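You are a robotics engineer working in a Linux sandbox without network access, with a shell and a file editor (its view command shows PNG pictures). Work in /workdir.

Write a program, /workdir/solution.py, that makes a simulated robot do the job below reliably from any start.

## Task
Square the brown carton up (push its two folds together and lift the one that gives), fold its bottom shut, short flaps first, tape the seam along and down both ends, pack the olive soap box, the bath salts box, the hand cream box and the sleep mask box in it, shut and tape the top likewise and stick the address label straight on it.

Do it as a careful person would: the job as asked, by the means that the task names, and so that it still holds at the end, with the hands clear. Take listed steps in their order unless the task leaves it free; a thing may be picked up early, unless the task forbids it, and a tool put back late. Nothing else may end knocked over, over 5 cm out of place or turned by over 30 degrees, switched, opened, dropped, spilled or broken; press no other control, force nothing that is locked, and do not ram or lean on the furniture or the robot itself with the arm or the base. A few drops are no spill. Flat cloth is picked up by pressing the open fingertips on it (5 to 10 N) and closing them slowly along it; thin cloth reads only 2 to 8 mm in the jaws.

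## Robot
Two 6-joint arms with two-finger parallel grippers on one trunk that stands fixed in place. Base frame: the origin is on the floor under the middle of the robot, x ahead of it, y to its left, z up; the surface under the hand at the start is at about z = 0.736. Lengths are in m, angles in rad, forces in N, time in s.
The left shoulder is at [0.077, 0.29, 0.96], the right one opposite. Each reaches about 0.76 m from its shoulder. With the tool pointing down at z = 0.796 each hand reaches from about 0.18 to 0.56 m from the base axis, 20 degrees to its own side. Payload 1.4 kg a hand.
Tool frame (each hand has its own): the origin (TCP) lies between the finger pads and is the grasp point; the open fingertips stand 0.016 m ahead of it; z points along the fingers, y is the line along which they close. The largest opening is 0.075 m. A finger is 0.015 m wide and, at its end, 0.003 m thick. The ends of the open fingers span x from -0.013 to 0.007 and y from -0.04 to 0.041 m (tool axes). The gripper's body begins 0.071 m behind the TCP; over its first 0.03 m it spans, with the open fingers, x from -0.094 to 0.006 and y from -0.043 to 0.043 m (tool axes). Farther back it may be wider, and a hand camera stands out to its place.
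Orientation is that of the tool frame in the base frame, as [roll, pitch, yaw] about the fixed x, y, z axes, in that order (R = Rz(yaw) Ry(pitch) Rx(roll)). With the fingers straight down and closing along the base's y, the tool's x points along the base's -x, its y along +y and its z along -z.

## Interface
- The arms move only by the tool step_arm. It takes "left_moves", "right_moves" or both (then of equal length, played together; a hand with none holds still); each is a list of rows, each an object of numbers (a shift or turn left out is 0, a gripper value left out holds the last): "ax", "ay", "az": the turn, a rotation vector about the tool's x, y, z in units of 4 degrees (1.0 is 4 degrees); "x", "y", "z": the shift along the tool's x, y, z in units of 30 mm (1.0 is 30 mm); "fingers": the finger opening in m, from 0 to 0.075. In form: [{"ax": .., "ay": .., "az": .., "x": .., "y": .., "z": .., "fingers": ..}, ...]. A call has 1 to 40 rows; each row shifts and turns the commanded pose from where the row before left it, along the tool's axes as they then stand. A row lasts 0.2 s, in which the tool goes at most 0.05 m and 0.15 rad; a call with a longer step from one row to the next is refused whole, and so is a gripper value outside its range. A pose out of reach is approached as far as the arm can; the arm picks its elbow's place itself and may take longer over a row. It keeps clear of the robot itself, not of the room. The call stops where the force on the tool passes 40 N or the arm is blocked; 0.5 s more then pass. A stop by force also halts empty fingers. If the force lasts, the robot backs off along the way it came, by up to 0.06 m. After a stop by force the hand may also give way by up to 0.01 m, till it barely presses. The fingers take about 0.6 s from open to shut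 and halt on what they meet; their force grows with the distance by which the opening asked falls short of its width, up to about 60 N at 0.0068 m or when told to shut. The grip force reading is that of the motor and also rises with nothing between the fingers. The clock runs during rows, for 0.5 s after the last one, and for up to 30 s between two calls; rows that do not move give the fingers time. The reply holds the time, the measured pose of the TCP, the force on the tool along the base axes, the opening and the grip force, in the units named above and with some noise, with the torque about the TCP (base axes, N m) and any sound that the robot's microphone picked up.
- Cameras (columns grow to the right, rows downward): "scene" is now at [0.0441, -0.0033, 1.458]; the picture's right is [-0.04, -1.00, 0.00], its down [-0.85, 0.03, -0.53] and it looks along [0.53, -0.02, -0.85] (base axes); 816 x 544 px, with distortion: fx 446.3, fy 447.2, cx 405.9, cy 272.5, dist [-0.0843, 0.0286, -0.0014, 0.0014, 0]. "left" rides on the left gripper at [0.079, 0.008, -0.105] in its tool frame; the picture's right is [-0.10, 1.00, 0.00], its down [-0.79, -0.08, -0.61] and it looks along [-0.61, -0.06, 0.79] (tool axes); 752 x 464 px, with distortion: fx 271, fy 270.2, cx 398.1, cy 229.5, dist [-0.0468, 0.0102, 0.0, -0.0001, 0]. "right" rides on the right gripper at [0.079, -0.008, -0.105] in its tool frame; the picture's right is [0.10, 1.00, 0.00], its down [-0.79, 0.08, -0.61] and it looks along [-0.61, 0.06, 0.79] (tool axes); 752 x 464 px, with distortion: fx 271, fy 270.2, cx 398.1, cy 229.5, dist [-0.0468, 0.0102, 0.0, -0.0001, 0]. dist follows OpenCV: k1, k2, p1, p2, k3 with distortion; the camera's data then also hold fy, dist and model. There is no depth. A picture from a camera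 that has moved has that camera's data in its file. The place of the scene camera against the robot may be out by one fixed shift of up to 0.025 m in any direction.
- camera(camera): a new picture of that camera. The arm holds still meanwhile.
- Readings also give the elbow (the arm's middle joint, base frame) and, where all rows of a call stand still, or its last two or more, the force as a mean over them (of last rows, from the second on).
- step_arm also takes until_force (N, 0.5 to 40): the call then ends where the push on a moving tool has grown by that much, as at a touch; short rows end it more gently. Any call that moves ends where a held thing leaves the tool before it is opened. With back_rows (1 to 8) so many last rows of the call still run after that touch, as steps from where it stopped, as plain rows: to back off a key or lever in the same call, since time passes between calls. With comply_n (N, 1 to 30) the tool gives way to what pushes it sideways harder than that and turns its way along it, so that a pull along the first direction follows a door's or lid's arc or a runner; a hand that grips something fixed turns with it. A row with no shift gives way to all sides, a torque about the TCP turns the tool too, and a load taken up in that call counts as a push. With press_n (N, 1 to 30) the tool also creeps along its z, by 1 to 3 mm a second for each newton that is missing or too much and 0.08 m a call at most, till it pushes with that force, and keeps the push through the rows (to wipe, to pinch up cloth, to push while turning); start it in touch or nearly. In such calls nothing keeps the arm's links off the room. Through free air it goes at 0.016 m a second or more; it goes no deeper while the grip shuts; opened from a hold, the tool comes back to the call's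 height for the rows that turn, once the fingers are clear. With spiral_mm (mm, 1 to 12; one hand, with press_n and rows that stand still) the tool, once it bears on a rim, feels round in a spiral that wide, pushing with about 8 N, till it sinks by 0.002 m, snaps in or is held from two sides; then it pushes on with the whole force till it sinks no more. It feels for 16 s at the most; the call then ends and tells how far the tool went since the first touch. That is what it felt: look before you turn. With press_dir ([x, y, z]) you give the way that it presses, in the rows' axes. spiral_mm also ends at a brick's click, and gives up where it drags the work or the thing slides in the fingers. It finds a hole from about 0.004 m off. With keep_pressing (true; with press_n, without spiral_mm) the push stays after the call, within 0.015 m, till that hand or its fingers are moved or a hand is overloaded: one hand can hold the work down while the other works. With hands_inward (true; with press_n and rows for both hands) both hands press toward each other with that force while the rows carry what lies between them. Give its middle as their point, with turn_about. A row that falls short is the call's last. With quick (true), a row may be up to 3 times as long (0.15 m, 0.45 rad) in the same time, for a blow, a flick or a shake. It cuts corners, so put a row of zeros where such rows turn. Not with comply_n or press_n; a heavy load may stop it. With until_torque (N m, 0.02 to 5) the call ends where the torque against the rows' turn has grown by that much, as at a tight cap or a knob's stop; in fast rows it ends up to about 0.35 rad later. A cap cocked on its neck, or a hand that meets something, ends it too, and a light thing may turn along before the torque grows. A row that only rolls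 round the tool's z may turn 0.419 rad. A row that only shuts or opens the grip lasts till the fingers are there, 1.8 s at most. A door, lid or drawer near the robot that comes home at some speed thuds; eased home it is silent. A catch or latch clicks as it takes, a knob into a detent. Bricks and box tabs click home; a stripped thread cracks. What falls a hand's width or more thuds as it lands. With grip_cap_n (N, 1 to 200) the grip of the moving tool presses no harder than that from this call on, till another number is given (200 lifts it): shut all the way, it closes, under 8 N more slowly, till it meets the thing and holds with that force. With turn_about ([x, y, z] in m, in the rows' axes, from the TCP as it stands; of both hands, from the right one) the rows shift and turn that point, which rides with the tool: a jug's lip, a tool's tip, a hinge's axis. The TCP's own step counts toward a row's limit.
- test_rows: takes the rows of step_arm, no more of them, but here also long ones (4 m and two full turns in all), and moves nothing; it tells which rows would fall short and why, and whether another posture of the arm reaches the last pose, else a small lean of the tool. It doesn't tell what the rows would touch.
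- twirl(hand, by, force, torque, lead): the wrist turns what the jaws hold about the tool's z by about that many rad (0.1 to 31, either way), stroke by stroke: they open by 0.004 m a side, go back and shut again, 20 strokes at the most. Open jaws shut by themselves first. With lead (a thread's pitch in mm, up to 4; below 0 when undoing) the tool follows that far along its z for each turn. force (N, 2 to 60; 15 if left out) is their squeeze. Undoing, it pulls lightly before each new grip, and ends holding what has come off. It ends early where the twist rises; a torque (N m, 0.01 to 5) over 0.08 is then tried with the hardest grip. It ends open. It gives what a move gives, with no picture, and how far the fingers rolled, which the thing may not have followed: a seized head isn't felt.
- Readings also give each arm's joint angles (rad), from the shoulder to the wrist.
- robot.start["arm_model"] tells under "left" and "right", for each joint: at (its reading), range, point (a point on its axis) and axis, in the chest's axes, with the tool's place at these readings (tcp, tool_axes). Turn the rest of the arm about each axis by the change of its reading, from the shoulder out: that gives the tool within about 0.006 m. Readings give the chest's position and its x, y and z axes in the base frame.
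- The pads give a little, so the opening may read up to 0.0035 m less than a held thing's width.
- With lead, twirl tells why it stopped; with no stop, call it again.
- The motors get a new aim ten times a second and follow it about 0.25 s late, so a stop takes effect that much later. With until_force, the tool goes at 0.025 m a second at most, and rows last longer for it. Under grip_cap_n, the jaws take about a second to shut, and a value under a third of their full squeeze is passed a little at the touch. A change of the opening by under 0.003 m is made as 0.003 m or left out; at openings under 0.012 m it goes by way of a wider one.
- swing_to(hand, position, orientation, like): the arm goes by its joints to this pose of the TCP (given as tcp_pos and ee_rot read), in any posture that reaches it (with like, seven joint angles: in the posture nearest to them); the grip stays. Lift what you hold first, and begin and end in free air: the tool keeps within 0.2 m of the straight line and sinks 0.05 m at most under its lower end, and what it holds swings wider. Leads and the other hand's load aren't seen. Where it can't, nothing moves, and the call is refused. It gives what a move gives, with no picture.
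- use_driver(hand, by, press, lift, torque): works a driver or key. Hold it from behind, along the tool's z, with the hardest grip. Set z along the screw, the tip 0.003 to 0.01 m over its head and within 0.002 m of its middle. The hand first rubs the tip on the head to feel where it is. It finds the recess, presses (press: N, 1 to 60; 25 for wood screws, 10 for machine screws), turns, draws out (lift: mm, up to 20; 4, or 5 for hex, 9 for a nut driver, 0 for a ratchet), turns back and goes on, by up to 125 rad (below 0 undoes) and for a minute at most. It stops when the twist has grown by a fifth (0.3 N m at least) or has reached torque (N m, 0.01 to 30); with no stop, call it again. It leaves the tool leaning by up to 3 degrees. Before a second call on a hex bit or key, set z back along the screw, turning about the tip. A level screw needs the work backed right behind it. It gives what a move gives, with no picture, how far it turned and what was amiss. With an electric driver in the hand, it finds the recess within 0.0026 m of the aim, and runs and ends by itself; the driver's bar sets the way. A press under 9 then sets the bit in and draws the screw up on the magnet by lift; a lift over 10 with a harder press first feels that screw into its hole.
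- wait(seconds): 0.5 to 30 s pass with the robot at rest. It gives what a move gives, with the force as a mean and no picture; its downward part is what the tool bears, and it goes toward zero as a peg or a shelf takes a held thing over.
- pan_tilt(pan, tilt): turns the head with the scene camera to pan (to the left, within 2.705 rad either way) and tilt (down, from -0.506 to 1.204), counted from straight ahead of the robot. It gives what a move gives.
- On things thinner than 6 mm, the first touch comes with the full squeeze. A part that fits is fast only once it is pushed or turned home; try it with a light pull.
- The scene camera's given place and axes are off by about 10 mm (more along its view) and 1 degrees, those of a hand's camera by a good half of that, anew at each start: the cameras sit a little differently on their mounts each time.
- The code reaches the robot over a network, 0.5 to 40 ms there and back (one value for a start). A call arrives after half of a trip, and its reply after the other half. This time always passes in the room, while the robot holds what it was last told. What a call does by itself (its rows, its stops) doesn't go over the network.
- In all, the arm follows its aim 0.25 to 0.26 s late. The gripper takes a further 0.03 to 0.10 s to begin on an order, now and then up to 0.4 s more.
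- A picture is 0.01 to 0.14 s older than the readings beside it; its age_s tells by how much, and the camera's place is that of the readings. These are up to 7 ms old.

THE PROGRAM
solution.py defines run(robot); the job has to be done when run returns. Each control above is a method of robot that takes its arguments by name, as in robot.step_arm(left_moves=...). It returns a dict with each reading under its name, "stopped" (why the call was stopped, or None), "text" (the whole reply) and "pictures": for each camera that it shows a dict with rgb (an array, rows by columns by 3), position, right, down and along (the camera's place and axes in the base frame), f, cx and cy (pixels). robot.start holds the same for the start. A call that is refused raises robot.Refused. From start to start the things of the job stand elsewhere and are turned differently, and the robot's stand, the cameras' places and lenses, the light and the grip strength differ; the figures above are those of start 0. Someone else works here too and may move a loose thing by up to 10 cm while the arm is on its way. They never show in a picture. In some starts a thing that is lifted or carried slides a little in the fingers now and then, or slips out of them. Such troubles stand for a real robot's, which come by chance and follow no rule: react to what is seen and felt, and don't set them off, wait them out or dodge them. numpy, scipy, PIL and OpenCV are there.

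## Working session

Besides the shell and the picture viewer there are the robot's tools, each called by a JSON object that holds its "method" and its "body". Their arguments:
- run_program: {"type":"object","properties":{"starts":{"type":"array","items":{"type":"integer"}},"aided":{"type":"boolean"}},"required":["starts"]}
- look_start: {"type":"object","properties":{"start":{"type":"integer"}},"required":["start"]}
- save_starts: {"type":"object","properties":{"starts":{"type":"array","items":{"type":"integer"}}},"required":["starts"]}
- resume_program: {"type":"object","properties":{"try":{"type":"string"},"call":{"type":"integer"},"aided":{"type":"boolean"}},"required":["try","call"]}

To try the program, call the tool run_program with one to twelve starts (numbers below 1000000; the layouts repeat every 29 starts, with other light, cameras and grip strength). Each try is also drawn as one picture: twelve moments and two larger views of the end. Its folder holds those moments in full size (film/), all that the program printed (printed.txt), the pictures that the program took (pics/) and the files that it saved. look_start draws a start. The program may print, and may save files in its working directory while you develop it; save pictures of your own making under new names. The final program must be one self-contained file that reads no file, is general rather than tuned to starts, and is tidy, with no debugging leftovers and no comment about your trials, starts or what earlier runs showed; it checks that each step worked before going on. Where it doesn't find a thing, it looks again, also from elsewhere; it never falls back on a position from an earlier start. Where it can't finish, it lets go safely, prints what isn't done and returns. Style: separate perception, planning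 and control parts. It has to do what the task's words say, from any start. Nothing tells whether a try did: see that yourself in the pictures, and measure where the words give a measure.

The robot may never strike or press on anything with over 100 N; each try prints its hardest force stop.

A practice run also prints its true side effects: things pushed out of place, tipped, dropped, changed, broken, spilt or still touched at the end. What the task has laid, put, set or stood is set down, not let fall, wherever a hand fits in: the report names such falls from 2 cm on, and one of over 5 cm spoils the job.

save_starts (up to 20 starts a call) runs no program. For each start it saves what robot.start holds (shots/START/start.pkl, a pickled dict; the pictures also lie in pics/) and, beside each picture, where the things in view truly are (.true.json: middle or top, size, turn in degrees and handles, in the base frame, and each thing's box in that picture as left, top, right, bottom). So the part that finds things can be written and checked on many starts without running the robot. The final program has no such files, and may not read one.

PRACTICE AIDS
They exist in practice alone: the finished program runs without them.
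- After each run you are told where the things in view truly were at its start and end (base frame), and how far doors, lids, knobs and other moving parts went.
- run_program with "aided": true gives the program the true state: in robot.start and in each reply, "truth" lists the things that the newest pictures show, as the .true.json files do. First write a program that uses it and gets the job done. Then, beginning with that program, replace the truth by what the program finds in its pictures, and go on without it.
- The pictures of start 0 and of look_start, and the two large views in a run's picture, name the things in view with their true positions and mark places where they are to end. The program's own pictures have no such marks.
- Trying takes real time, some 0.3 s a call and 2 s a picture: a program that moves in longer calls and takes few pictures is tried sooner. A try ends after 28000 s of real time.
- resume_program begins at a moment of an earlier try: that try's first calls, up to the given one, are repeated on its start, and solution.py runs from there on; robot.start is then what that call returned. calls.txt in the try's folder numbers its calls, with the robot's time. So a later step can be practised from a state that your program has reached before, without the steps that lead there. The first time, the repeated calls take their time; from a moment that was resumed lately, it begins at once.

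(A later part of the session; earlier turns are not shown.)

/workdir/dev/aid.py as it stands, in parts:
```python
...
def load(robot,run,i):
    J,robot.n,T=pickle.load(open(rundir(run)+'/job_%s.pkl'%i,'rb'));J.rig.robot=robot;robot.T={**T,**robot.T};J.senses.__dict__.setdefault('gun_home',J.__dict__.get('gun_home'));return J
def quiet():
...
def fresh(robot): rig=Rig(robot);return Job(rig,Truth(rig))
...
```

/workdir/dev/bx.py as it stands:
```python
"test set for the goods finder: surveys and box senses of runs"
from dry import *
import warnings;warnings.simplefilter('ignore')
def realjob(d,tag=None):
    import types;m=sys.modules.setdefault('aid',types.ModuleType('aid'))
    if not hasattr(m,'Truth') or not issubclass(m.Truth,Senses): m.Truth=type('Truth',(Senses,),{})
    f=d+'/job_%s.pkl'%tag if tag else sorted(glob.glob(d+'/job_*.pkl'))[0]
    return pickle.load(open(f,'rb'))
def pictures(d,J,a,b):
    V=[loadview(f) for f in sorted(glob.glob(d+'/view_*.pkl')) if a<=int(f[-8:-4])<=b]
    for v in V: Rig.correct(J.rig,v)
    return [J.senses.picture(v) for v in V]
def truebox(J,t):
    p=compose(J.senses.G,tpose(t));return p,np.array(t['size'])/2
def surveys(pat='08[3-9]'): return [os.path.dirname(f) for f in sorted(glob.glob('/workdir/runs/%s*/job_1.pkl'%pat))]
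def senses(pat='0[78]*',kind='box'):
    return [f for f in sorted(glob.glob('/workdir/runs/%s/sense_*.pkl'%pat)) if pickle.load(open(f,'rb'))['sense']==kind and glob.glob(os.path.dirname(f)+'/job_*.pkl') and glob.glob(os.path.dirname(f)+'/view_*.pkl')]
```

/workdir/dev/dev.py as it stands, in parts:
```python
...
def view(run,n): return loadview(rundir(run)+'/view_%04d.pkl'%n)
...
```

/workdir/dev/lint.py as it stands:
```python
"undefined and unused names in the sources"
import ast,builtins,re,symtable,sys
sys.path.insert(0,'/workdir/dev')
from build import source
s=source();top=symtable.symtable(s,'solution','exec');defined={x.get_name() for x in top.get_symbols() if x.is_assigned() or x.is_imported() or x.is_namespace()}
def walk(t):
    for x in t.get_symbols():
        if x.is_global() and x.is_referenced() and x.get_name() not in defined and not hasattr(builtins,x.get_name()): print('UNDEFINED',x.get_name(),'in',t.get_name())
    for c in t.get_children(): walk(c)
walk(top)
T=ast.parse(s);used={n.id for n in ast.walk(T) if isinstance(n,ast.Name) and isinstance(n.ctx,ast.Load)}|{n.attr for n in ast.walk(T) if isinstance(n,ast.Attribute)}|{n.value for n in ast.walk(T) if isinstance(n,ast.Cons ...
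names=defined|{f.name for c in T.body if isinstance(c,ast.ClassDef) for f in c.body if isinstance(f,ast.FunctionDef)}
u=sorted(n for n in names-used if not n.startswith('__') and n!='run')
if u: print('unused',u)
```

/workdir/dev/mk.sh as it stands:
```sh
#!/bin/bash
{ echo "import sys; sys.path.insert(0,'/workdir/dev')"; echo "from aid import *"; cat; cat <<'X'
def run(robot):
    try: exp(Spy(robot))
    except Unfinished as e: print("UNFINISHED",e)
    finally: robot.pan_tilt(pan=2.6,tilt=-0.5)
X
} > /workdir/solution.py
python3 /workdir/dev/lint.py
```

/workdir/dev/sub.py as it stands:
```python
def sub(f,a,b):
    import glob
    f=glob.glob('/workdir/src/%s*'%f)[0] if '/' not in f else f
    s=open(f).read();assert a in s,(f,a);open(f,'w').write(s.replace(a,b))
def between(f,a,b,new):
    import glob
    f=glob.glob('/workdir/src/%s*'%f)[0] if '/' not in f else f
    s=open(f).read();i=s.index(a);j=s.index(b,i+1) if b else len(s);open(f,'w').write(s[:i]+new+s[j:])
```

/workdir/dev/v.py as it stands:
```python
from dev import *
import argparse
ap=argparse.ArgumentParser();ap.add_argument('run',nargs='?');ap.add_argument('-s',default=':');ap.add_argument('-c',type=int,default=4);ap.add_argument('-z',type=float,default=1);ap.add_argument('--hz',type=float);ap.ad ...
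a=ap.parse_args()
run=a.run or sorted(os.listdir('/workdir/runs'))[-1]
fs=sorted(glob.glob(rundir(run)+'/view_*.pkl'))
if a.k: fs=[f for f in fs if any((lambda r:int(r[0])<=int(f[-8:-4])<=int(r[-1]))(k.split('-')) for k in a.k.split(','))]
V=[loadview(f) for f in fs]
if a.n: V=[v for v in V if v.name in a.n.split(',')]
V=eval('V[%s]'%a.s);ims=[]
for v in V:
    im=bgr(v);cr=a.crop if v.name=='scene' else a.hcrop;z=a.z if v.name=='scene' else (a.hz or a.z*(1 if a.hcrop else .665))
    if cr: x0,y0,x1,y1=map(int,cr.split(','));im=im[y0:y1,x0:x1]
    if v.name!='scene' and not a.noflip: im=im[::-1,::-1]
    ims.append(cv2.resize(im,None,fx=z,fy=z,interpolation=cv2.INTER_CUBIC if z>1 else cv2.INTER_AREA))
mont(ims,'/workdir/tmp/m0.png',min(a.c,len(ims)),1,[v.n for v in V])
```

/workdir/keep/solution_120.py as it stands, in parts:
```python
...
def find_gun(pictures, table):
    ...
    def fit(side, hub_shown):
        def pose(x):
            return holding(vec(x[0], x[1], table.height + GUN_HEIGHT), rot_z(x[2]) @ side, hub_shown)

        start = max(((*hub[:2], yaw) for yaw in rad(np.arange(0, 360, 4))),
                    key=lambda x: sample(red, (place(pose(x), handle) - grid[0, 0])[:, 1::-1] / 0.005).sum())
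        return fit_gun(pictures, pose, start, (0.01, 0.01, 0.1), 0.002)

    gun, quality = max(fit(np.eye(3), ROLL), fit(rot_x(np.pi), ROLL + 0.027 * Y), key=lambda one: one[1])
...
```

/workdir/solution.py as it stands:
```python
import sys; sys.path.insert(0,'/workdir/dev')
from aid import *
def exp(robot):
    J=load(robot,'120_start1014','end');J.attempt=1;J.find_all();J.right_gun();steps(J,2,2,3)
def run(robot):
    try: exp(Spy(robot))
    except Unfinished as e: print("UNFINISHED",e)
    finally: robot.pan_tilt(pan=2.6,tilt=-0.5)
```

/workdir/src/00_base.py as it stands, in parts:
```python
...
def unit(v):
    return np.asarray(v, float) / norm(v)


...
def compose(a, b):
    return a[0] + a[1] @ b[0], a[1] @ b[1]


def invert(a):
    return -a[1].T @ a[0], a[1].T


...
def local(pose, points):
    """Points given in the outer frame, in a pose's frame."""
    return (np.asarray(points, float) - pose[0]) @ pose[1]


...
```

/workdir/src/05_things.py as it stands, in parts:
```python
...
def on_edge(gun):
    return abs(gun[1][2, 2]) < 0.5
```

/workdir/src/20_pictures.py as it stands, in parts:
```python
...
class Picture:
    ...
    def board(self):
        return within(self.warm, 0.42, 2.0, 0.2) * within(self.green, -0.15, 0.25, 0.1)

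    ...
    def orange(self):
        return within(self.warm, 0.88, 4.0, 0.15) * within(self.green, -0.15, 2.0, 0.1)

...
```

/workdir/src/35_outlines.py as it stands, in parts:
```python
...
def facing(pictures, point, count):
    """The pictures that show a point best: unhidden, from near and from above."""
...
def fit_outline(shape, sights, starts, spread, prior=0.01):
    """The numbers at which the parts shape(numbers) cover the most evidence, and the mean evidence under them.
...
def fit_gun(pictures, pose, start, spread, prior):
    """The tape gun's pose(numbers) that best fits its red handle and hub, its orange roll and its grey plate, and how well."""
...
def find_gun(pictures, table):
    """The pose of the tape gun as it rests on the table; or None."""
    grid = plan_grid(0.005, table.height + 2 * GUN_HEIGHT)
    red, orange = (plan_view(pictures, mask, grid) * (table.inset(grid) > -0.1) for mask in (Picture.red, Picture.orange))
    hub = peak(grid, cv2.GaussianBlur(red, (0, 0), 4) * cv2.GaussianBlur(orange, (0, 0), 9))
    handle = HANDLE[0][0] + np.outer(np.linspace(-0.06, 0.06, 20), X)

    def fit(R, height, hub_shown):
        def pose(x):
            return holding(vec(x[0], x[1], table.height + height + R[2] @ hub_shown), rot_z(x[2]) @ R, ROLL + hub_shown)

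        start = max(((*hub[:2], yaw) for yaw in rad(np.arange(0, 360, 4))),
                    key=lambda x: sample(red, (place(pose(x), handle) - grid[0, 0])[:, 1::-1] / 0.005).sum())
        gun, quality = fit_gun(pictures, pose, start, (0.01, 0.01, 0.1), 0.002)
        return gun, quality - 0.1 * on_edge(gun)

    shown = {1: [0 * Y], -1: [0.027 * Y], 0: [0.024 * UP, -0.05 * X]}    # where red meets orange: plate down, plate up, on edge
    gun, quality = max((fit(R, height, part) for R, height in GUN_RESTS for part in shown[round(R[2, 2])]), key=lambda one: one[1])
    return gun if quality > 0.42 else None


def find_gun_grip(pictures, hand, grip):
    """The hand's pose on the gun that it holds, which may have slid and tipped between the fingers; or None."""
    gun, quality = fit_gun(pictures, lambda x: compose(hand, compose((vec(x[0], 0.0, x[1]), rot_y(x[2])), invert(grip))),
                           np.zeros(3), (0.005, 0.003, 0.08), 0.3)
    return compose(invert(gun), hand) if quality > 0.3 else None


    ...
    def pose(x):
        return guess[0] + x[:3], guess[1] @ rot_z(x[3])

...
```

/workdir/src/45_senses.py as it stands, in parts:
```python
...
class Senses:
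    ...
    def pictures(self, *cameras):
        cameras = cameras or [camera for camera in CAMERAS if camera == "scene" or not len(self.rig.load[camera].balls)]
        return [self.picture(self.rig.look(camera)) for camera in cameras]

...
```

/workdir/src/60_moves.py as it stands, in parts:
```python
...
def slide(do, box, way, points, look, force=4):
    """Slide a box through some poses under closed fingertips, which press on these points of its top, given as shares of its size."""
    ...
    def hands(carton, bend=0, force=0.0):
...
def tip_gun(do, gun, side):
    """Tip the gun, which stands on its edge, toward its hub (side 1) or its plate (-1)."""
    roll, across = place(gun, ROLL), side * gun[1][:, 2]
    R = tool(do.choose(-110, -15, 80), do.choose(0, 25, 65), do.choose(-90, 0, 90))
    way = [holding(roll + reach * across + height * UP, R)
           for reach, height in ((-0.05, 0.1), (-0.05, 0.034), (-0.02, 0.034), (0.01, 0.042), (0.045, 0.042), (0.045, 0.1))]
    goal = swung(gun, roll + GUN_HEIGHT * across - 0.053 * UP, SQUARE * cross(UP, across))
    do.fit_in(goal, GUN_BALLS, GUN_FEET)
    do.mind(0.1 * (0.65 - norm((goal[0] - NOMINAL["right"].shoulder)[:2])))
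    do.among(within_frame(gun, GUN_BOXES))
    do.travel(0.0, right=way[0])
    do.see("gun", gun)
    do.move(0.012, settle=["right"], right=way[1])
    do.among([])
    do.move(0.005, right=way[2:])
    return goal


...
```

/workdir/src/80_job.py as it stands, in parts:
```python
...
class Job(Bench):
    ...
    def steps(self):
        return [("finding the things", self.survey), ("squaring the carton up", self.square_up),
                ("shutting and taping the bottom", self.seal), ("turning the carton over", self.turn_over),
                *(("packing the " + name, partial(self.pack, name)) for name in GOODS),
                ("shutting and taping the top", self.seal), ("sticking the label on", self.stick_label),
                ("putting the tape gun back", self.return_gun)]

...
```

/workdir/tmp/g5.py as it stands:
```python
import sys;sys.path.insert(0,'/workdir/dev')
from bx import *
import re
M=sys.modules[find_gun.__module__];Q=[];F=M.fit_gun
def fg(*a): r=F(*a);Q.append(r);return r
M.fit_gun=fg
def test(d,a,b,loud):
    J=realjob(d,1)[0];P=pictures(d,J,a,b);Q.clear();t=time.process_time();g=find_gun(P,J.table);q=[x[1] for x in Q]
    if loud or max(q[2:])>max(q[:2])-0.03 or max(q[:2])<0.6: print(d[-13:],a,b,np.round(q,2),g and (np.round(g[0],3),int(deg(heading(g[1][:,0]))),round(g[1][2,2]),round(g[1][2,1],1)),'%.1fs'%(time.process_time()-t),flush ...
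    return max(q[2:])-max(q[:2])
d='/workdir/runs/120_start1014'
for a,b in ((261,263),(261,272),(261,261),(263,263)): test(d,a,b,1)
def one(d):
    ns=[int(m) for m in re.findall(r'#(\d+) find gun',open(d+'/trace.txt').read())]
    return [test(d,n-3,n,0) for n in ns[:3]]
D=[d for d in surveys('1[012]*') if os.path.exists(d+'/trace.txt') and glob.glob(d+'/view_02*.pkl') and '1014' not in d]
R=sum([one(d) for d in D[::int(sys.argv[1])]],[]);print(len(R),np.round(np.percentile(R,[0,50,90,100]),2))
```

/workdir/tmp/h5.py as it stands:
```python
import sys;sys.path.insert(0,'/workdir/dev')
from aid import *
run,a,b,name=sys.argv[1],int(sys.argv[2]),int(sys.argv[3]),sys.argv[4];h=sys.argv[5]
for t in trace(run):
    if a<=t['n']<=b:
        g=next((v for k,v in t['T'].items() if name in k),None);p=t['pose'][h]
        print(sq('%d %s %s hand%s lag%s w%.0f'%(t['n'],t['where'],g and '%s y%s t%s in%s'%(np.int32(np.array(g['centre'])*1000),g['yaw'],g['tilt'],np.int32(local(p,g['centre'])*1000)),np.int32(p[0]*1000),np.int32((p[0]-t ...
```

```bash
cd /workdir && python3 tmp/h5.py 122_start1014 361 370 gun right; rm -f tmp/m0.png; python3 dev/v.py 122_start1014 -k 369-381 -c 3 | tail -1; cat > tmp/g7.py <<'E'
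exec(open('/workdir/tmp/g5.py').read().split("d='/workdir")[0])
J=realjob('/workdir/runs/120_start1014',1)[0]
for a,b in ((369,371),(369,381)):
    P=pictures('/workdir/runs/122_start1014',J,a,b);Q.clear();find_gun(P,J.table)
    print([(xy(g),round(float(q),2)) for g,q in Q])
E
python3 tmp/g7.py
```

```text
362 tip_gun:471 [653 -495 792] y113.0 t90 in[64 -85 76] hand[667 -434 907] lag[0 1 0] w0
365 tip_gun:473 [653 -495 792] y113.0 t90 in[37 -73 31] hand[673 -437 855] lag[6 -1 13] w0
366 tip_gun:473 [653 -495 792] y113.0 t90 in[37 -72 30] hand[675 -438 854] lag[7 -2 12] w0
367 tip_gun:473 [653 -494 792] y113.0 t90 in[37 -72 29] hand[676 -437 853] lag[8 -1 11] w0
368 tip_gun:475 [587 -511 792] y152.0 t90 in[19 -59 81] hand[567 -465 881] lag[-13 9 -26] w0
369 rest:37 [587 -511 792] y152.0 t90 in[-71 172 304] hand[338 -508 1048] lag[-1 1 -1] w0
[('(0.61 -0.53 -44)', -0.34), ('(0.61 -0.50 3)', -0.36), ('(0.62 -0.55 -31)', -0.41), ('(0.58 -0.52 158)', 0.05), ('(0.55 -0.46 -81)', -0.4), ('(0.65 -0.56 165)', -0.4)]
[('(0.61 -0.53 -37)', -0.18), ('(0.66 -0.49 13)', -0.2), ('(0.66 -0.56 -28)', -0.14), ('(0.66 -0.56 -28)', -0.12), ('(0.63 -0.53 -26)', -0.27), ('(0.59 -0.51 152)', 0.19)]
```

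View /workdir/tmp/m0.png

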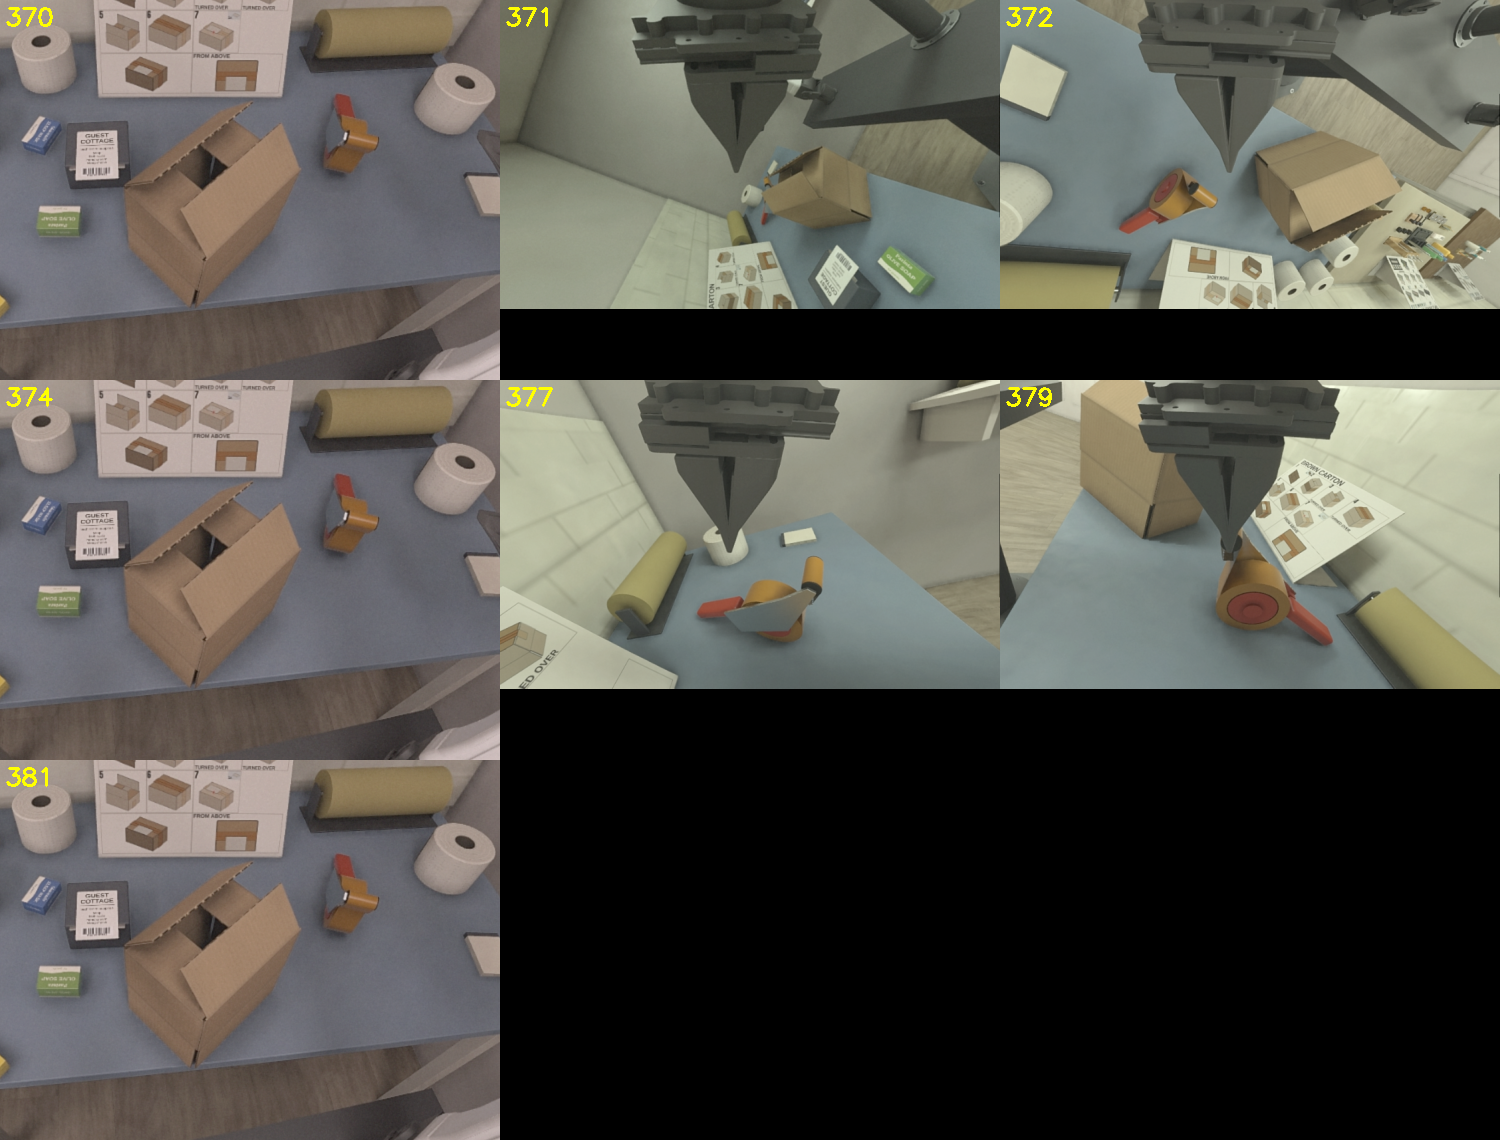

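```bash
cd /workdir && grep -n -B1 "gun in the hand is not" runs/120_start1062/log.txt runs/120_start1016/log.txt | cut -c1-200; cat > tmp/g8.py <<'E'
"gun_grip senses: quality and error"
import sys;sys.path.insert(0,'/workdir/dev')
from bx import *
M=sys.modules[find_gun.__module__];Q=[];F=M.fit_gun
def fg(*a): r=F(*a);Q.append(r);return r
M.fit_gun=fg
def one(f):
    S=pickle.load(open(f,'rb'));d=os.path.dirname(f);n=int(f[-8:-4]);J=realjob(d,1)[0]
    P=pictures(d,J,n-3,n);Q.clear()
    if len(P)<3: return None
    g=find_gun_grip(P,P[-1].view.hands['right'],S['expected']);g=compose(invert(Q[0][0]),P[-1].view.hands['right'])
    t=S.get('true');e=t and (local(g,ROLLER)-local(t,ROLLER))*1000
    return d[-13:],n,round(float(Q[0][1]),2),None if t is None else np.int32(np.round(e)),np.int32((local(g,ROLLER)-local(S['expected'],ROLLER))*1000)
if __name__=='__main__':
    fs=[f for f in senses(sys.argv[1],'gun_grip') if os.path.exists(os.path.dirname(f)+'/job_1.pkl')]
    print(pickle.load(open(fs[0],'rb')).keys())
    R=sorted(filter(None,map(one,fs)),key=lambda r:r[2]);print(len(R),np.percentile([r[2] for r in R],[0,10,50,90]))
    E=np.array([r[3] for r in R if r[3] is not None]);print('err',E.mean(0).round(1),E.std(0).round(1),np.abs(E).max(0))
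    for r in R[:8]: print(*r)
E
time python3 tmp/g8.py '1[12]*' 2>&1 | tail -12
```

```text
runs/120_start1062/log.txt-46-#658 gun_grip d[-5 0 -8] r[0 24 0] FAILED
runs/120_start1062/log.txt:47:Trouble with shutting and taping the top: the tape gun in the hand is not to be seen.
--
runs/120_start1016/log.txt-10-#234 gun_grip d[-10 -3 -11] r[0 16 0] FAILED
runs/120_start1016/log.txt:11:Trouble with shutting and taping the bottom: the tape gun in the hand is not to be seen.
dict_keys(['sense', 'find', 'expected', 'details', 'true', 'got', 'views', 'usual'])
62 [0.02  0.652 0.77  0.83 ]
err [-2.6 -0.2 -6.1] [ 3.2  1.9 12.9] [19  5 85]
120_start1062 658 0.02 [ 19   0 -85] [1 0 4]
120_start1016 234 0.2 [ -2  -3 -62] [2 0 6]
/110_start145 704 0.55 [-3  2 -8] [2 0 5]
120_start1062 714 0.55 [-4  2 -1] [ 0  0 -1]
120_start1062 241 0.61 [-5  2  0] [0 0 0]
119_start1034 578 0.65 [-4  0 -3] [0 0 0]
120_start1021 641 0.65 [ -3  -2 -14] [1 0 4]
/110_start128 289 0.67 [-5  0 -2] [ 0  0 -4]
real	0m21.719s
user	0m19.997s
sys	0m0.703s
```

```bash
cd /workdir && cat > tmp/e.py <<'E'
import sys;sys.path.insert(0,'/workdir/dev')
from sub import *
between('35','    sights, plate_up = [], pose','    x, quality = fit_outline(lambda x: {name','''    sights = []
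    for picture in facing(pictures, pose(start)[0], 4):
        red, table, side = picture.red(), picture.table(), unit(local(pose(start), picture.view.pose[0]))[2]
        coloured, hub_shows, plate_shows = np.maximum(red, picture.orange()), side > 0.08, side < -0.3
        sights += [(picture, 1.4 * coloured - 0.6 * table - 0.4, ["handle", "roll beside plate" if plate_shows else "roll"]),
                   (picture, 1.7 * red - 0.3 * table - 0.7, ["handle", "hub"] if hub_shows else ["handle"])]
        sights += [(picture, 1 - 2 * np.maximum(red, picture.board()) - 1.3 * table, ["plate"])] * bool(plate_shows)
''')
E
python3 tmp/e.py; python3 tmp/g8.py '1[12]*' 2>&1 | tail -10 | head -7; cat > tmp/g7.py <<'E'
exec(open('/workdir/tmp/g5.py').read().split("d='/workdir")[0])
J=realjob('/workdir/runs/120_start1014',1)[0]
for a,b in ((370,372),(370,370),(372,372),(377,377),(379,379),(369,381)):
    P=pictures('/workdir/runs/122_start1014',J,a,b);Q.clear();find_gun(P,J.table)
    print(a,b,*['%s %.2f'%(xy(g),q) for g,q in sorted(Q,key=lambda r:-r[1])[:3]])
E
python3 tmp/g7.py
```

```text
62 [0.03  0.661 0.77  0.83 ]
err [-2.7 -0.2 -5.9] [ 3.3  1.9 12.8] [20  5 85]
120_start1062 658 0.03 [ 20   0 -85] [1 0 4]
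120_start1016 234 0.18 [ -3  -3 -61] [2 0 7]
/110_start145 704 0.55 [-3  2 -7] [1 0 6]
120_start1062 714 0.57 [-4  2 -1] [ 0  0 -1]
120_start1062 241 0.64 [-5  2  2] [0 0 1]
370 372 (0.58 -0.51 153) 0.31 (0.58 -0.52 156) 0.07 (0.60 -0.52 -37) -0.19
370 370 (0.58 -0.51 152) 0.25 (0.58 -0.52 154) 0.16 (0.61 -0.54 -43) -0.25
372 372 (0.58 -0.51 153) 0.63 (0.59 -0.51 153) 0.63 (0.58 -0.50 150) 0.51
377 377 (0.59 -0.51 153) 0.31 (0.53 -0.54 30) -0.02 (0.58 -0.56 169) -0.08
379 379 (0.59 -0.51 153) 0.72 (0.59 -0.51 153) 0.71 (0.60 -0.51 136) 0.34
369 381 (0.59 -0.53 159) -0.03 (0.66 -0.56 -29) -0.09 (0.66 -0.56 -29) -0.10
```

```bash
cd /workdir && grep -n "^def search" -A16 src/*.py | cut -d- -f3- | cut -c1-170; cat > tmp/e.py <<'E'
import sys;sys.path.insert(0,'/workdir/dev')
from sub import *
sub('35','''        gun, quality = fit_gun(pictures, pose, start, (0.01, 0.01, 0.1), 0.002)
        return gun, quality - 0.1 * on_edge(gun)
''','''        return fit_gun(pictures, pose, start, (0.01, 0.01, 0.1), 0.002)
''')
sub('35','0: [0.024 * UP, -0.05 * X]','0: [0.024 * UP, -0.05 * X, -0.09 * X]')
sub('35','''    gun, quality = max((fit(R, height, part) for R, height in GUN_RESTS for part in shown[round(R[2, 2])]), key=lambda one: one[1])
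    return gun if quality > 0.42 else None
''','''    gun, quality = max((fit(R, height, part) for R, height in GUN_RESTS for part in shown[round(R[2, 2])]),
                       key=lambda one: one[1] - 0.1 * on_edge(one[0]))
    return gun if quality > (0.2 if on_edge(gun) else 0.42) else None
''')
E
python3 tmp/e.py; python3 tmp/g7.py
```

```text
src/00_base.py:133:def search(ease, start, spread, enough=0.012, rounds=40, tries=3):
    """Numbers near `start` for which ease(numbers) is as large as can be, up to `enough`; and that ease.

    An evolution strategy that learns its spread, begun anew and wider if it ends short."""
    start, spread = np.array(start, float), np.array(spread, float)
    count, rng = len(start), np.random.default_rng(0)
    weights = unit(np.log(count + 4.5) - np.log(np.arange(1, count + 5))) ** 2

    def rated(z):
        value = ease(start + z * spread)
        return min(value, enough) - 0.001 * z @ z / count, value, z

    best = rated(np.zeros(count))
    for attempt in range(tries):
        middle, covariance = rng.normal(0, attempt / 2, count), np.eye(count) * (1 + attempt)
        for done in range(rounds):
            if best[1] >= enough and (done > 5 or not best[2].any()):
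370 372 (0.58 -0.51 152) 0.31 (0.58 -0.51 153) 0.31 (0.58 -0.52 156) 0.08
370 370 (0.58 -0.51 153) 0.25 (0.58 -0.51 152) 0.25 (0.58 -0.52 154) 0.17
372 372 (0.58 -0.51 153) 0.63 (0.59 -0.51 153) 0.63 (0.58 -0.51 153) 0.62
377 377 (0.59 -0.52 152) 0.31 (0.59 -0.51 153) 0.31 (0.53 -0.54 30) -0.02
379 379 (0.59 -0.51 153) 0.72 (0.59 -0.51 153) 0.71 (0.59 -0.51 153) 0.71
369 381 (0.59 -0.51 152) 0.52 (0.58 -0.51 152) 0.04 (0.59 -0.53 159) -0.03
```

```bash
cd /workdir && cat > tmp/e.py <<'E'
import sys;sys.path.insert(0,'/workdir/dev')
from sub import *
sub('60','toward its hub (side 1) or its plate (-1)."""','toward its plate (side -1); toward its hub (1) it may only slide."""')
sub('60','((-0.05, 0.1), (-0.05, 0.034),','((-0.065, 0.1), (-0.065, 0.034),')
E
python3 tmp/e.py; bash dev/mk.sh <<'E'
def exp(robot):
    quiet();J=load(robot,'120_start1014','end');steps(J,2,2,5)
E
```

```text
(no output)
```

{"method": "resume_program", "body": {"try": "120_start1014", "call": 340, "aided": true}}

```text
start 1014: the program ran to its end; ended at 1007 s after 218 calls; force stops 0; side effects: none; picture: runs/123_start1014/film.png
truly, at the start (base frame, m): brown carton middle [0.471, -0.213, 0.744], turned -80.0 degrees; olive soap box middle [0.5, 0.076, 0.758], turned 79.0 degrees; brown carton inside top [0.427, -0.22, 0.826], turned -80.0 degrees; bath salts box middle [0.37, -0.016, 0.763], turned -117.0 degrees; hand cream box middle [0.474, -0.027, 0.758], turned 146.0 degrees; sleep mask box middle [0.72, 0.098, 0.756], turned 148.0 degrees; address label middle [0.595, -0.009, 0.818], turned -97.0 degrees; brown carton left bottom flap middle [0.379, -0.198, 0.751], turned to 0.0 degrees (shut 90.0, open 0.0); brown carton front bottom flap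 middle [0.381, -0.228, 0.744], turned to 0.0 degrees (shut 90.0, open 0.0); brown carton left wall middle [0.466, -0.183, 0.751], turned to 2.0 degrees (shut 90.0, open 0.0); brown carton back bottom flap middle [0.407, -0.386, 0.754], turned to 0.0 degrees (shut 90.0, open 0.0); brown carton back wall middle [0.497, -0.37, 0.754], turned to 178.0 degrees (shut 90.0, open 0.0); brown carton left top flap middle [0.552, -0.168, 0.751], turned to 0.0 degrees (shut 90.0, open 0.0); brown carton front top flap middle [0.561, -0.198, 0.744], turned to 0.0 degrees (shut 90.0, open 0.0); twine spool middle [0.508, 0.288, 0.789], turned -95.0 degrees; brown carton back top flap middle [0.588, -0.355, 0.754], turned to 0.0 degrees (shut 90.0, open 0.0)
truly, at the end (base frame, m): brown carton middle [0.37, -0.222, 0.874], turned -54.0 degrees; olive soap box middle [0.5, 0.076, 0.758], turned 79.0 degrees; brown carton inside top [0.435, -0.173, 0.919], turned -54.0 degrees; bath salts box middle [0.378, 0.307, 0.763], turned -104.0 degrees; hand cream box middle [0.376, 0.215, 0.758], turned -138.0 degrees; sleep mask box middle [0.72, 0.098, 0.756], turned 148.0 degrees; address label middle [0.595, -0.009, 0.818], turned -97.0 degrees; red tape gun middle [0.477, -0.557, 0.771], turned 36.0 degrees; brown carton right bottom flap middle [0.481, -0.232, 0.921], turned to 90.0 degrees (shut 90.0, open 0.0); brown carton right wall middle [0.504, -0.266, 0.874], turned to 87.6 degrees (shut 90.0, open 0.0); brown carton front bottom flap middle [0.402, -0.198, 0.924], turned to 90.3 degrees (shut 90.0, open 0.0); brown carton front top flap middle [0.37, -0.222, 0.783], turned to 0.6 degrees (shut 90.0, open 0.0); brown carton right top flap middle [0.503, -0.266, 0.787],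 turned to 0.6 degrees (shut 90.0, open 0.0); brown carton back bottom flap middle [0.472, -0.154, 0.924], turned to 90.3 degrees (shut 90.0, open 0.0); note pad middle [0.414, -0.778, 0.748], turned -103.0 degrees; brown carton left bottom flap middle [0.394, -0.12, 0.921], turned to 90.0 degrees (shut 90.0, open 0.0)
truly, parts that move: brown carton left bottom flap turns from 90 (shut) to 0 (open) degrees: 0 at the start, 0 to 90 on the way, 90 at the end; brown carton front bottom flap turns from 90 (shut) to 0 (open) degrees: 0 at the start, 0 to 90.3 on the way, 90.3 at the end; brown carton left wall turns from 90 (shut) to 0 (open) degrees: 2 at the start, 2 to 87.8 on the way, 87.6 at the end; brown carton back bottom flap turns from 90 (shut) to 0 (open) degrees: 0 at the start, 0 to 90.3 on the way, 90.3 at the end; brown carton back wall turns from 90 (shut) to 0 (open) degrees: 178 at the start, 92.2 to 178 on the way, 92.4 at the end; brown carton left top flap turns from 90 (shut) to 0 (open) degrees: 0 at the start, -0.5 to 0 on the way, -0.4 at the end; brown carton front top flap turns from 90 (shut) to 0 (open) degrees: 0 at the start, -0.1 to 0.6 on the way, 0.6 at the end; brown carton back top flap turns from 90 (shut) to 0 (open) degrees: 0 at the start, -0.3 to 0.9 on the way, -0.3 at the end
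Trouble with shutting and taping the bottom: the tape gun is not where it was.
Trouble with shutting and taping the bottom: the tape gun stands on its edge.
Trouble with shutting and taping the bottom: the arms have no room for it.
```

```bash
cd /workdir && grep -v heard runs/123_start1014/log.txt | cut -c1-150
```

```text
> #340 tape (0.43 -0.18 -56) 
#343 gun d[263 -1 0] r[0 0 91] FAILED
Trouble with shutting and taping the bottom: the tape gun is not where it was.
#354 find gun d[261 -4 19] r[-54 -78 54] ERR d[-3 2 0] r[-89 -15 -17]
> #369 tip_gun (0.58 -0.53 133) 
#374 gun d[3 1 -1] r[1 -2 0] ERR d[-1 0 0] r[-89 -17 -16]
#382 find gun d[5 12 -19] r[91 6 -27] ERR d[-1 2 0] r[-89 -16 -16]
Trouble with shutting and taping the bottom: the tape gun stands on its edge.
#388 find gun d[-2 -1 1] r[0 -1 0] ERR d[-4 3 0] r[-89 -17 -16]
> #403 tip_gun (0.63 -0.45 126) 
#406 gun d[-1 0 -2] r[0 1 0] ERR d[-4 1 0] r[-89 -16 -16]
> #414 draw_gun (0.59 -0.34 128) -35 take_gun:380 r.reach, -33 take_gun:383 r.reach
Trouble with shutting and taping the bottom: the arms have no room for it.
> #435 draw_gun (0.55 -0.44 129) 
> #454 move_gun (0.45 -0.56 36) 
> #470 crease (0.43 -0.18 -56) 
> #492 tape (0.43 -0.18 -59) 
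tape shares [1.0, 1.0, 1.0]
== step 3 at call 557 t 1003 cpu 63 MB 181 156 96
```

```bash
cd /workdir; rm -rf keep/src_124; cp -r src keep/src_124; df -h /workdir | tail -1; bash dev/mk.sh <<'E'
def exp(robot):
    quiet();steps(fresh(robot),attempts=7)
E
```

```text
/dev/vda        252G   40G   42G  50% /
```

{"method": "run_program", "body": {"starts": [1021,1023,1024,1025,1026,1027,1028,1029,1030,1031,1032,1033], "aided": true}}

```text
start 1021: the program ran to its end; ended at 1744 s after 968 calls; force stops 0; side effects: none; picture: runs/124_start1021/film.png
truly, at the start (base frame, m): brown carton middle [0.443, -0.179, 0.744], turned -72.0 degrees; olive soap box middle [0.492, 0.085, 0.756], turned -105.0 degrees; brown carton inside top [0.401, -0.193, 0.826], turned -72.0 degrees; bath salts box middle [0.337, 0.239, 0.761], turned -109.0 degrees; hand cream box middle [0.563, 0.266, 0.756], turned -83.0 degrees; sleep mask box middle [0.467, 0.19, 0.754], turned -73.0 degrees; address label middle [0.65, 0.01, 0.817], turned -68.0 degrees; brown carton left bottom flap middle [0.351, -0.178, 0.751], turned to 0.0 degrees (shut 90.0, open 0.0); brown carton front bottom flap middle [0.357, -0.207, 0.744], turned to 0.0 degrees (shut 90.0, open 0.0); brown carton left wall middle [0.434, -0.15, 0.751], turned to 2.0 degrees (shut 90.0, open 0.0); twine spool middle [0.447, 0.334, 0.789], turned -89.0 degrees; brown carton left top flap middle [0.517, -0.123, 0.751], turned to 0.0 degrees (shut 90.0, open 0.0); brown carton front top flap middle [0.53, -0.151, 0.744], turned to 0.0 degrees (shut 90.0, open 0.0); brown carton back bottom flap middle [0.406, -0.359, 0.753], turned to 0.0 degrees (shut 90.0, open 0.0); brown carton back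 wall middle [0.493, -0.331, 0.753], turned to 178.0 degrees (shut 90.0, open 0.0); brown carton back top flap middle [0.58, -0.303, 0.753], turned to 0.0 degrees (shut 90.0, open 0.0)
truly, at the end (base frame, m): brown carton middle [0.459, -0.235, 0.794], turned -86.0 degrees; address label middle [0.346, -0.239, 0.847], turned -174.0 degrees; brown carton right top flap middle [0.382, -0.313, 0.841], turned to 90.0 degrees (shut 90.0, open 0.0); brown carton right wall middle [0.386, -0.354, 0.795], turned to 89.2 degrees (shut 90.0, open 0.0); brown carton back top flap middle [0.336, -0.246, 0.845], turned to 90.3 degrees (shut 90.0, open 0.0); brown carton front top flap middle [0.418, -0.238, 0.845], turned to 90.2 degrees (shut 90.0, open 0.0); brown carton back wall middle [0.296, -0.249, 0.795], turned to 90.8 degrees (shut 90.0, open 0.0); red tape gun middle [0.588, -0.504, 0.771], turned 9.0 degrees; brown carton left top flap middle [0.373, -0.171, 0.841], turned to 90.0 degrees (shut 90.0, open 0.0); note pad middle [0.464, -0.736, 0.748], turned -97.0 degrees
truly, parts that move: brown carton left bottom flap turns from 90 (shut) to 0 (open) degrees: 0 at the start, -37.1 to 131.1 on the way, 89.7 at the end; brown carton front bottom flap turns from 90 (shut) to 0 (open) degrees: 0 at the start, -2.8 to 90.3 on the way, 90 at the end; brown carton left wall turns from 90 (shut) to 0 (open) degrees: 2 at the start, 2 to 135 on the way, 89.2 at the end; brown carton left top flap turns from 90 (shut) to 0 (open) degrees: 0 at the start, -2.7 to 125.4 on the way, 90 at the end; brown carton front top flap turns from 90 (shut) to 0 (open) degrees: 0 at the start, -0.7 to 90.3 on the way, 90.2 at the end; brown carton back bottom flap turns from 90 (shut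) to 0 (open) degrees: 0 at the start, -1.2 to 90.3 on the way, 90 at the end; brown carton back wall turns from 90 (shut) to 0 (open) degrees: 178 at the start, 45 to 178 on the way, 90.8 at the end; brown carton back top flap turns from 90 (shut) to 0 (open) degrees: 0 at the start, -3 to 90.3 on the way, 90.3 at the end
Trouble with packing the hand cream box: the hand cream box is not where it was.
Trouble with shutting and taping the top: an arm was stopped: stopped in row 5 (right hand): the held thing left the tool; the com
Trouble with shutting and taping the top: an arm was stopped: stopped in row 5 (right hand): the held thing left the tool; the com
Trouble with sticking the label on: the left hand has slipped or is caught.
Trouble with sticking the label on: the left hand has slipped or is caught.
Trouble with sticking the label on: the left hand has slipped or is caught.

start 1023: the program ran to its end; ended at 1364 s after 685 calls; force stops 0; side effects: none; picture: runs/124_start1023/film.png
truly, at the start (base frame, m): brown carton middle [0.426, -0.206, 0.742], turned -73.0 degrees; olive soap box middle [0.433, 0.027, 0.755], turned 14.0 degrees; brown carton inside top [0.383, -0.219, 0.824], turned -73.0 degrees; bath salts box middle [0.295, -0.012, 0.76], turned -39.0 degrees; hand cream box middle [0.298, 0.099, 0.755], turned 53.0 degrees; sleep mask box middle [0.481, 0.177, 0.753], turned -131.0 degrees; address label middle [0.584, 0.041, 0.816], turned -110.0 degrees; brown carton left bottom flap middle [0.334, -0.202, 0.749], turned to 0.0 degrees (shut 90.0, open 0.0); brown carton front bottom flap middle [0.339, -0.232, 0.742], turned to 0.0 degrees (shut 90.0, open 0.0); brown carton left wall middle [0.417, -0.177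, 0.749], turned to 2.0 degrees (shut 90.0, open 0.0); twine spool middle [0.392, 0.285, 0.781], turned -88.0 degrees; brown carton back bottom flap middle [0.385, -0.385, 0.752], turned to 0.0 degrees (shut 90.0, open 0.0); brown carton back wall middle [0.472, -0.359, 0.752], turned to 178.0 degrees (shut 90.0, open 0.0); brown carton left top flap middle [0.501, -0.152, 0.749], turned to 0.0 degrees (shut 90.0, open 0.0); brown carton front top flap middle [0.513, -0.179, 0.742], turned to 0.0 degrees (shut 90.0, open 0.0); brown carton back top flap middle [0.56, -0.332, 0.752], turned to 0.0 degrees (shut 90.0, open 0.0)
truly, at the end (base frame, m): brown carton middle [0.504, -0.133, 0.793], turned -61.0 degrees; address label middle [0.407, -0.191, 0.845], turned -150.0 degrees; red tape gun middle [0.512, -0.552, 0.769], turned -8.0 degrees; brown carton right top flap middle [0.467, -0.235, 0.84], turned to 90.0 degrees (shut 90.0, open 0.0); brown carton right wall middle [0.487, -0.271, 0.793], turned to 89.3 degrees (shut 90.0, open 0.0); brown carton back top flap middle [0.398, -0.194, 0.843], turned to 90.2 degrees (shut 90.0, open 0.0); brown carton back wall middle [0.362, -0.214, 0.793], turned to 90.7 degrees (shut 90.0, open 0.0); note pad middle [0.412, -0.785, 0.746], turned -96.0 degrees; brown carton front top flap middle [0.469, -0.152, 0.843], turned to 90.2 degrees (shut 90.0, open 0.0); brown carton left top flap middle [0.399, -0.111, 0.84], turned to 90.0 degrees (shut 90.0, open 0.0)
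truly, parts that move: brown carton left bottom flap turns from 90 (shut) to 0 (open) degrees: 0 at the start, -48.2 to 125.1 on the way, 89.7 at the end; brown carton front bottom flap turns from 90 (shut) to 0 (open) degrees: 0 at the start, -4.9 to 90.3 on the way, 89.9 at the end; brown carton left wall turns from 90 (shut) to 0 (open) degrees: 2 at the start, 2 to 135 on the way, 89.3 at the end; brown carton back bottom flap turns from 90 (shut) to 0 (open) degrees: 0 at the start, -1.3 to 90.3 on the way, 90 at the end; brown carton back wall turns from 90 (shut) to 0 (open) degrees: 178 at the start, 45 to 178 on the way, 90.7 at the end; brown carton left top flap turns from 90 (shut) to 0 (open) degrees: 0 at the start, -0.5 to 131 on the way, 90 at the end; brown carton front top flap turns from 90 (shut) to 0 (open) degrees: 0 at the start, -3 to 90.3 on the way, 90.2 at the end; brown carton back top flap turns from 90 (shut) to 0 (open) degrees: 0 at the start, -2.5 to 90.3 on the way, 90.2 at the end

start 1024: the program ran to its end; ended at 1734 s after 858 calls; force stops 0; side effects: none; picture: runs/124_start1024/film.png
truly, at the start (base frame, m): brown carton middle [0.384, -0.274, 0.75], turned 0.0 degrees; olive soap box middle [0.365, -0.052, 0.763], turned 88.0 degrees; brown carton inside top [0.384, -0.319, 0.832], turned 0.0 degrees; bath salts box middle [0.329, 0.107, 0.768], turned -108.0 degrees; hand cream box middle [0.44, -0.069, 0.763], turned 71.0 degrees; sleep mask box middle [0.442, 0.129, 0.761], turned -167.0 degrees; address label middle [0.563, -0.021, 0.824], turned -71.0 degrees; brown carton left wall middle [0.354, -0.274, 0.757], turned to 2.0 degrees (shut 90.0, open 0.0); brown carton left bottom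 flap middle [0.354, -0.362, 0.757], turned to 0.0 degrees (shut 90.0, open 0.0); brown carton left top flap middle [0.354, -0.187, 0.757], turned to 0.0 degrees (shut 90.0, open 0.0); brown carton front bottom flap middle [0.384, -0.365, 0.75], turned to 0.0 degrees (shut 90.0, open 0.0); twine spool middle [0.421, 0.229, 0.791], turned -93.0 degrees; brown carton front top flap middle [0.384, -0.183, 0.75], turned to 0.0 degrees (shut 90.0, open 0.0); brown carton back wall middle [0.544, -0.274, 0.76], turned to 178.0 degrees (shut 90.0, open 0.0); brown carton back bottom flap middle [0.544, -0.365, 0.76], turned to 0.0 degrees (shut 90.0, open 0.0); brown carton back top flap middle [0.544, -0.183, 0.76], turned to 0.0 degrees (shut 90.0, open 0.0)
truly, at the end (base frame, m): brown carton middle [0.401, -0.207, 0.801], turned -80.0 degrees; address label middle [0.287, -0.228, 0.854], turned -171.0 degrees; brown carton right top flap middle [0.334, -0.292, 0.848], turned to 90.0 degrees (shut 90.0, open 0.0); red tape gun middle [0.429, -0.565, 0.777], turned -20.0 degrees; brown carton right wall middle [0.341, -0.332, 0.801], turned to 89.8 degrees (shut 90.0, open 0.0); brown carton back top flap middle [0.28, -0.23, 0.851], turned to 90.2 degrees (shut 90.0, open 0.0); brown carton front top flap middle [0.361, -0.215, 0.851], turned to 90.2 degrees (shut 90.0, open 0.0); brown carton back wall middle [0.24, -0.237, 0.801], turned to 90.2 degrees (shut 90.0, open 0.0); brown carton left top flap middle [0.308, -0.152, 0.848], turned to 90.0 degrees (shut 90.0, open 0.0); twine spool middle [0.421, 0.229, 0.791], turned -93.0 degrees; note pad middle [0.346, -0.838, 0.755], turned -101.0 degrees
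truly, parts that move: brown carton left wall turns from 90 (shut) to 0 (open) degrees: 2 at the start, 2 to 135 on the way, 89.8 at the end; brown carton left bottom flap turns from 90 (shut) to 0 (open) degrees: 0 at the start, -44.6 to 133.5 on the way, 89.7 at the end; brown carton left top flap turns from 90 (shut) to 0 (open) degrees: 0 at the start, -3.6 to 134.3 on the way, 90 at the end; brown carton front bottom flap turns from 90 (shut) to 0 (open) degrees: 0 at the start, -3.6 to 90.3 on the way, 90 at the end; brown carton front top flap turns from 90 (shut) to 0 (open) degrees: 0 at the start, -2.4 to 90.3 on the way, 90.2 at the end; brown carton back wall turns from 90 (shut) to 0 (open) degrees: 178 at the start, 45 to 178 on the way, 90.2 at the end; brown carton back bottom flap turns from 90 (shut) to 0 (open) degrees: 0 at the start, -1.4 to 90.3 on the way, 90 at the end; brown carton back top flap turns from 90 (shut) to 0 (open) degrees: 0 at the start, -2.9 to 90.3 on the way, 90.2 at the end
Trouble with squaring the carton up: the hand cream box is not where it was.
Trouble with packing the bath salts box: an arm was stopped: stopped in row 4 (left hand): the held thing left the tool; the comma

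start 1025: the program ran to its end; ended at 1516 s after 813 calls; force stops 0; side effects: none; picture: runs/124_start1025/film.png
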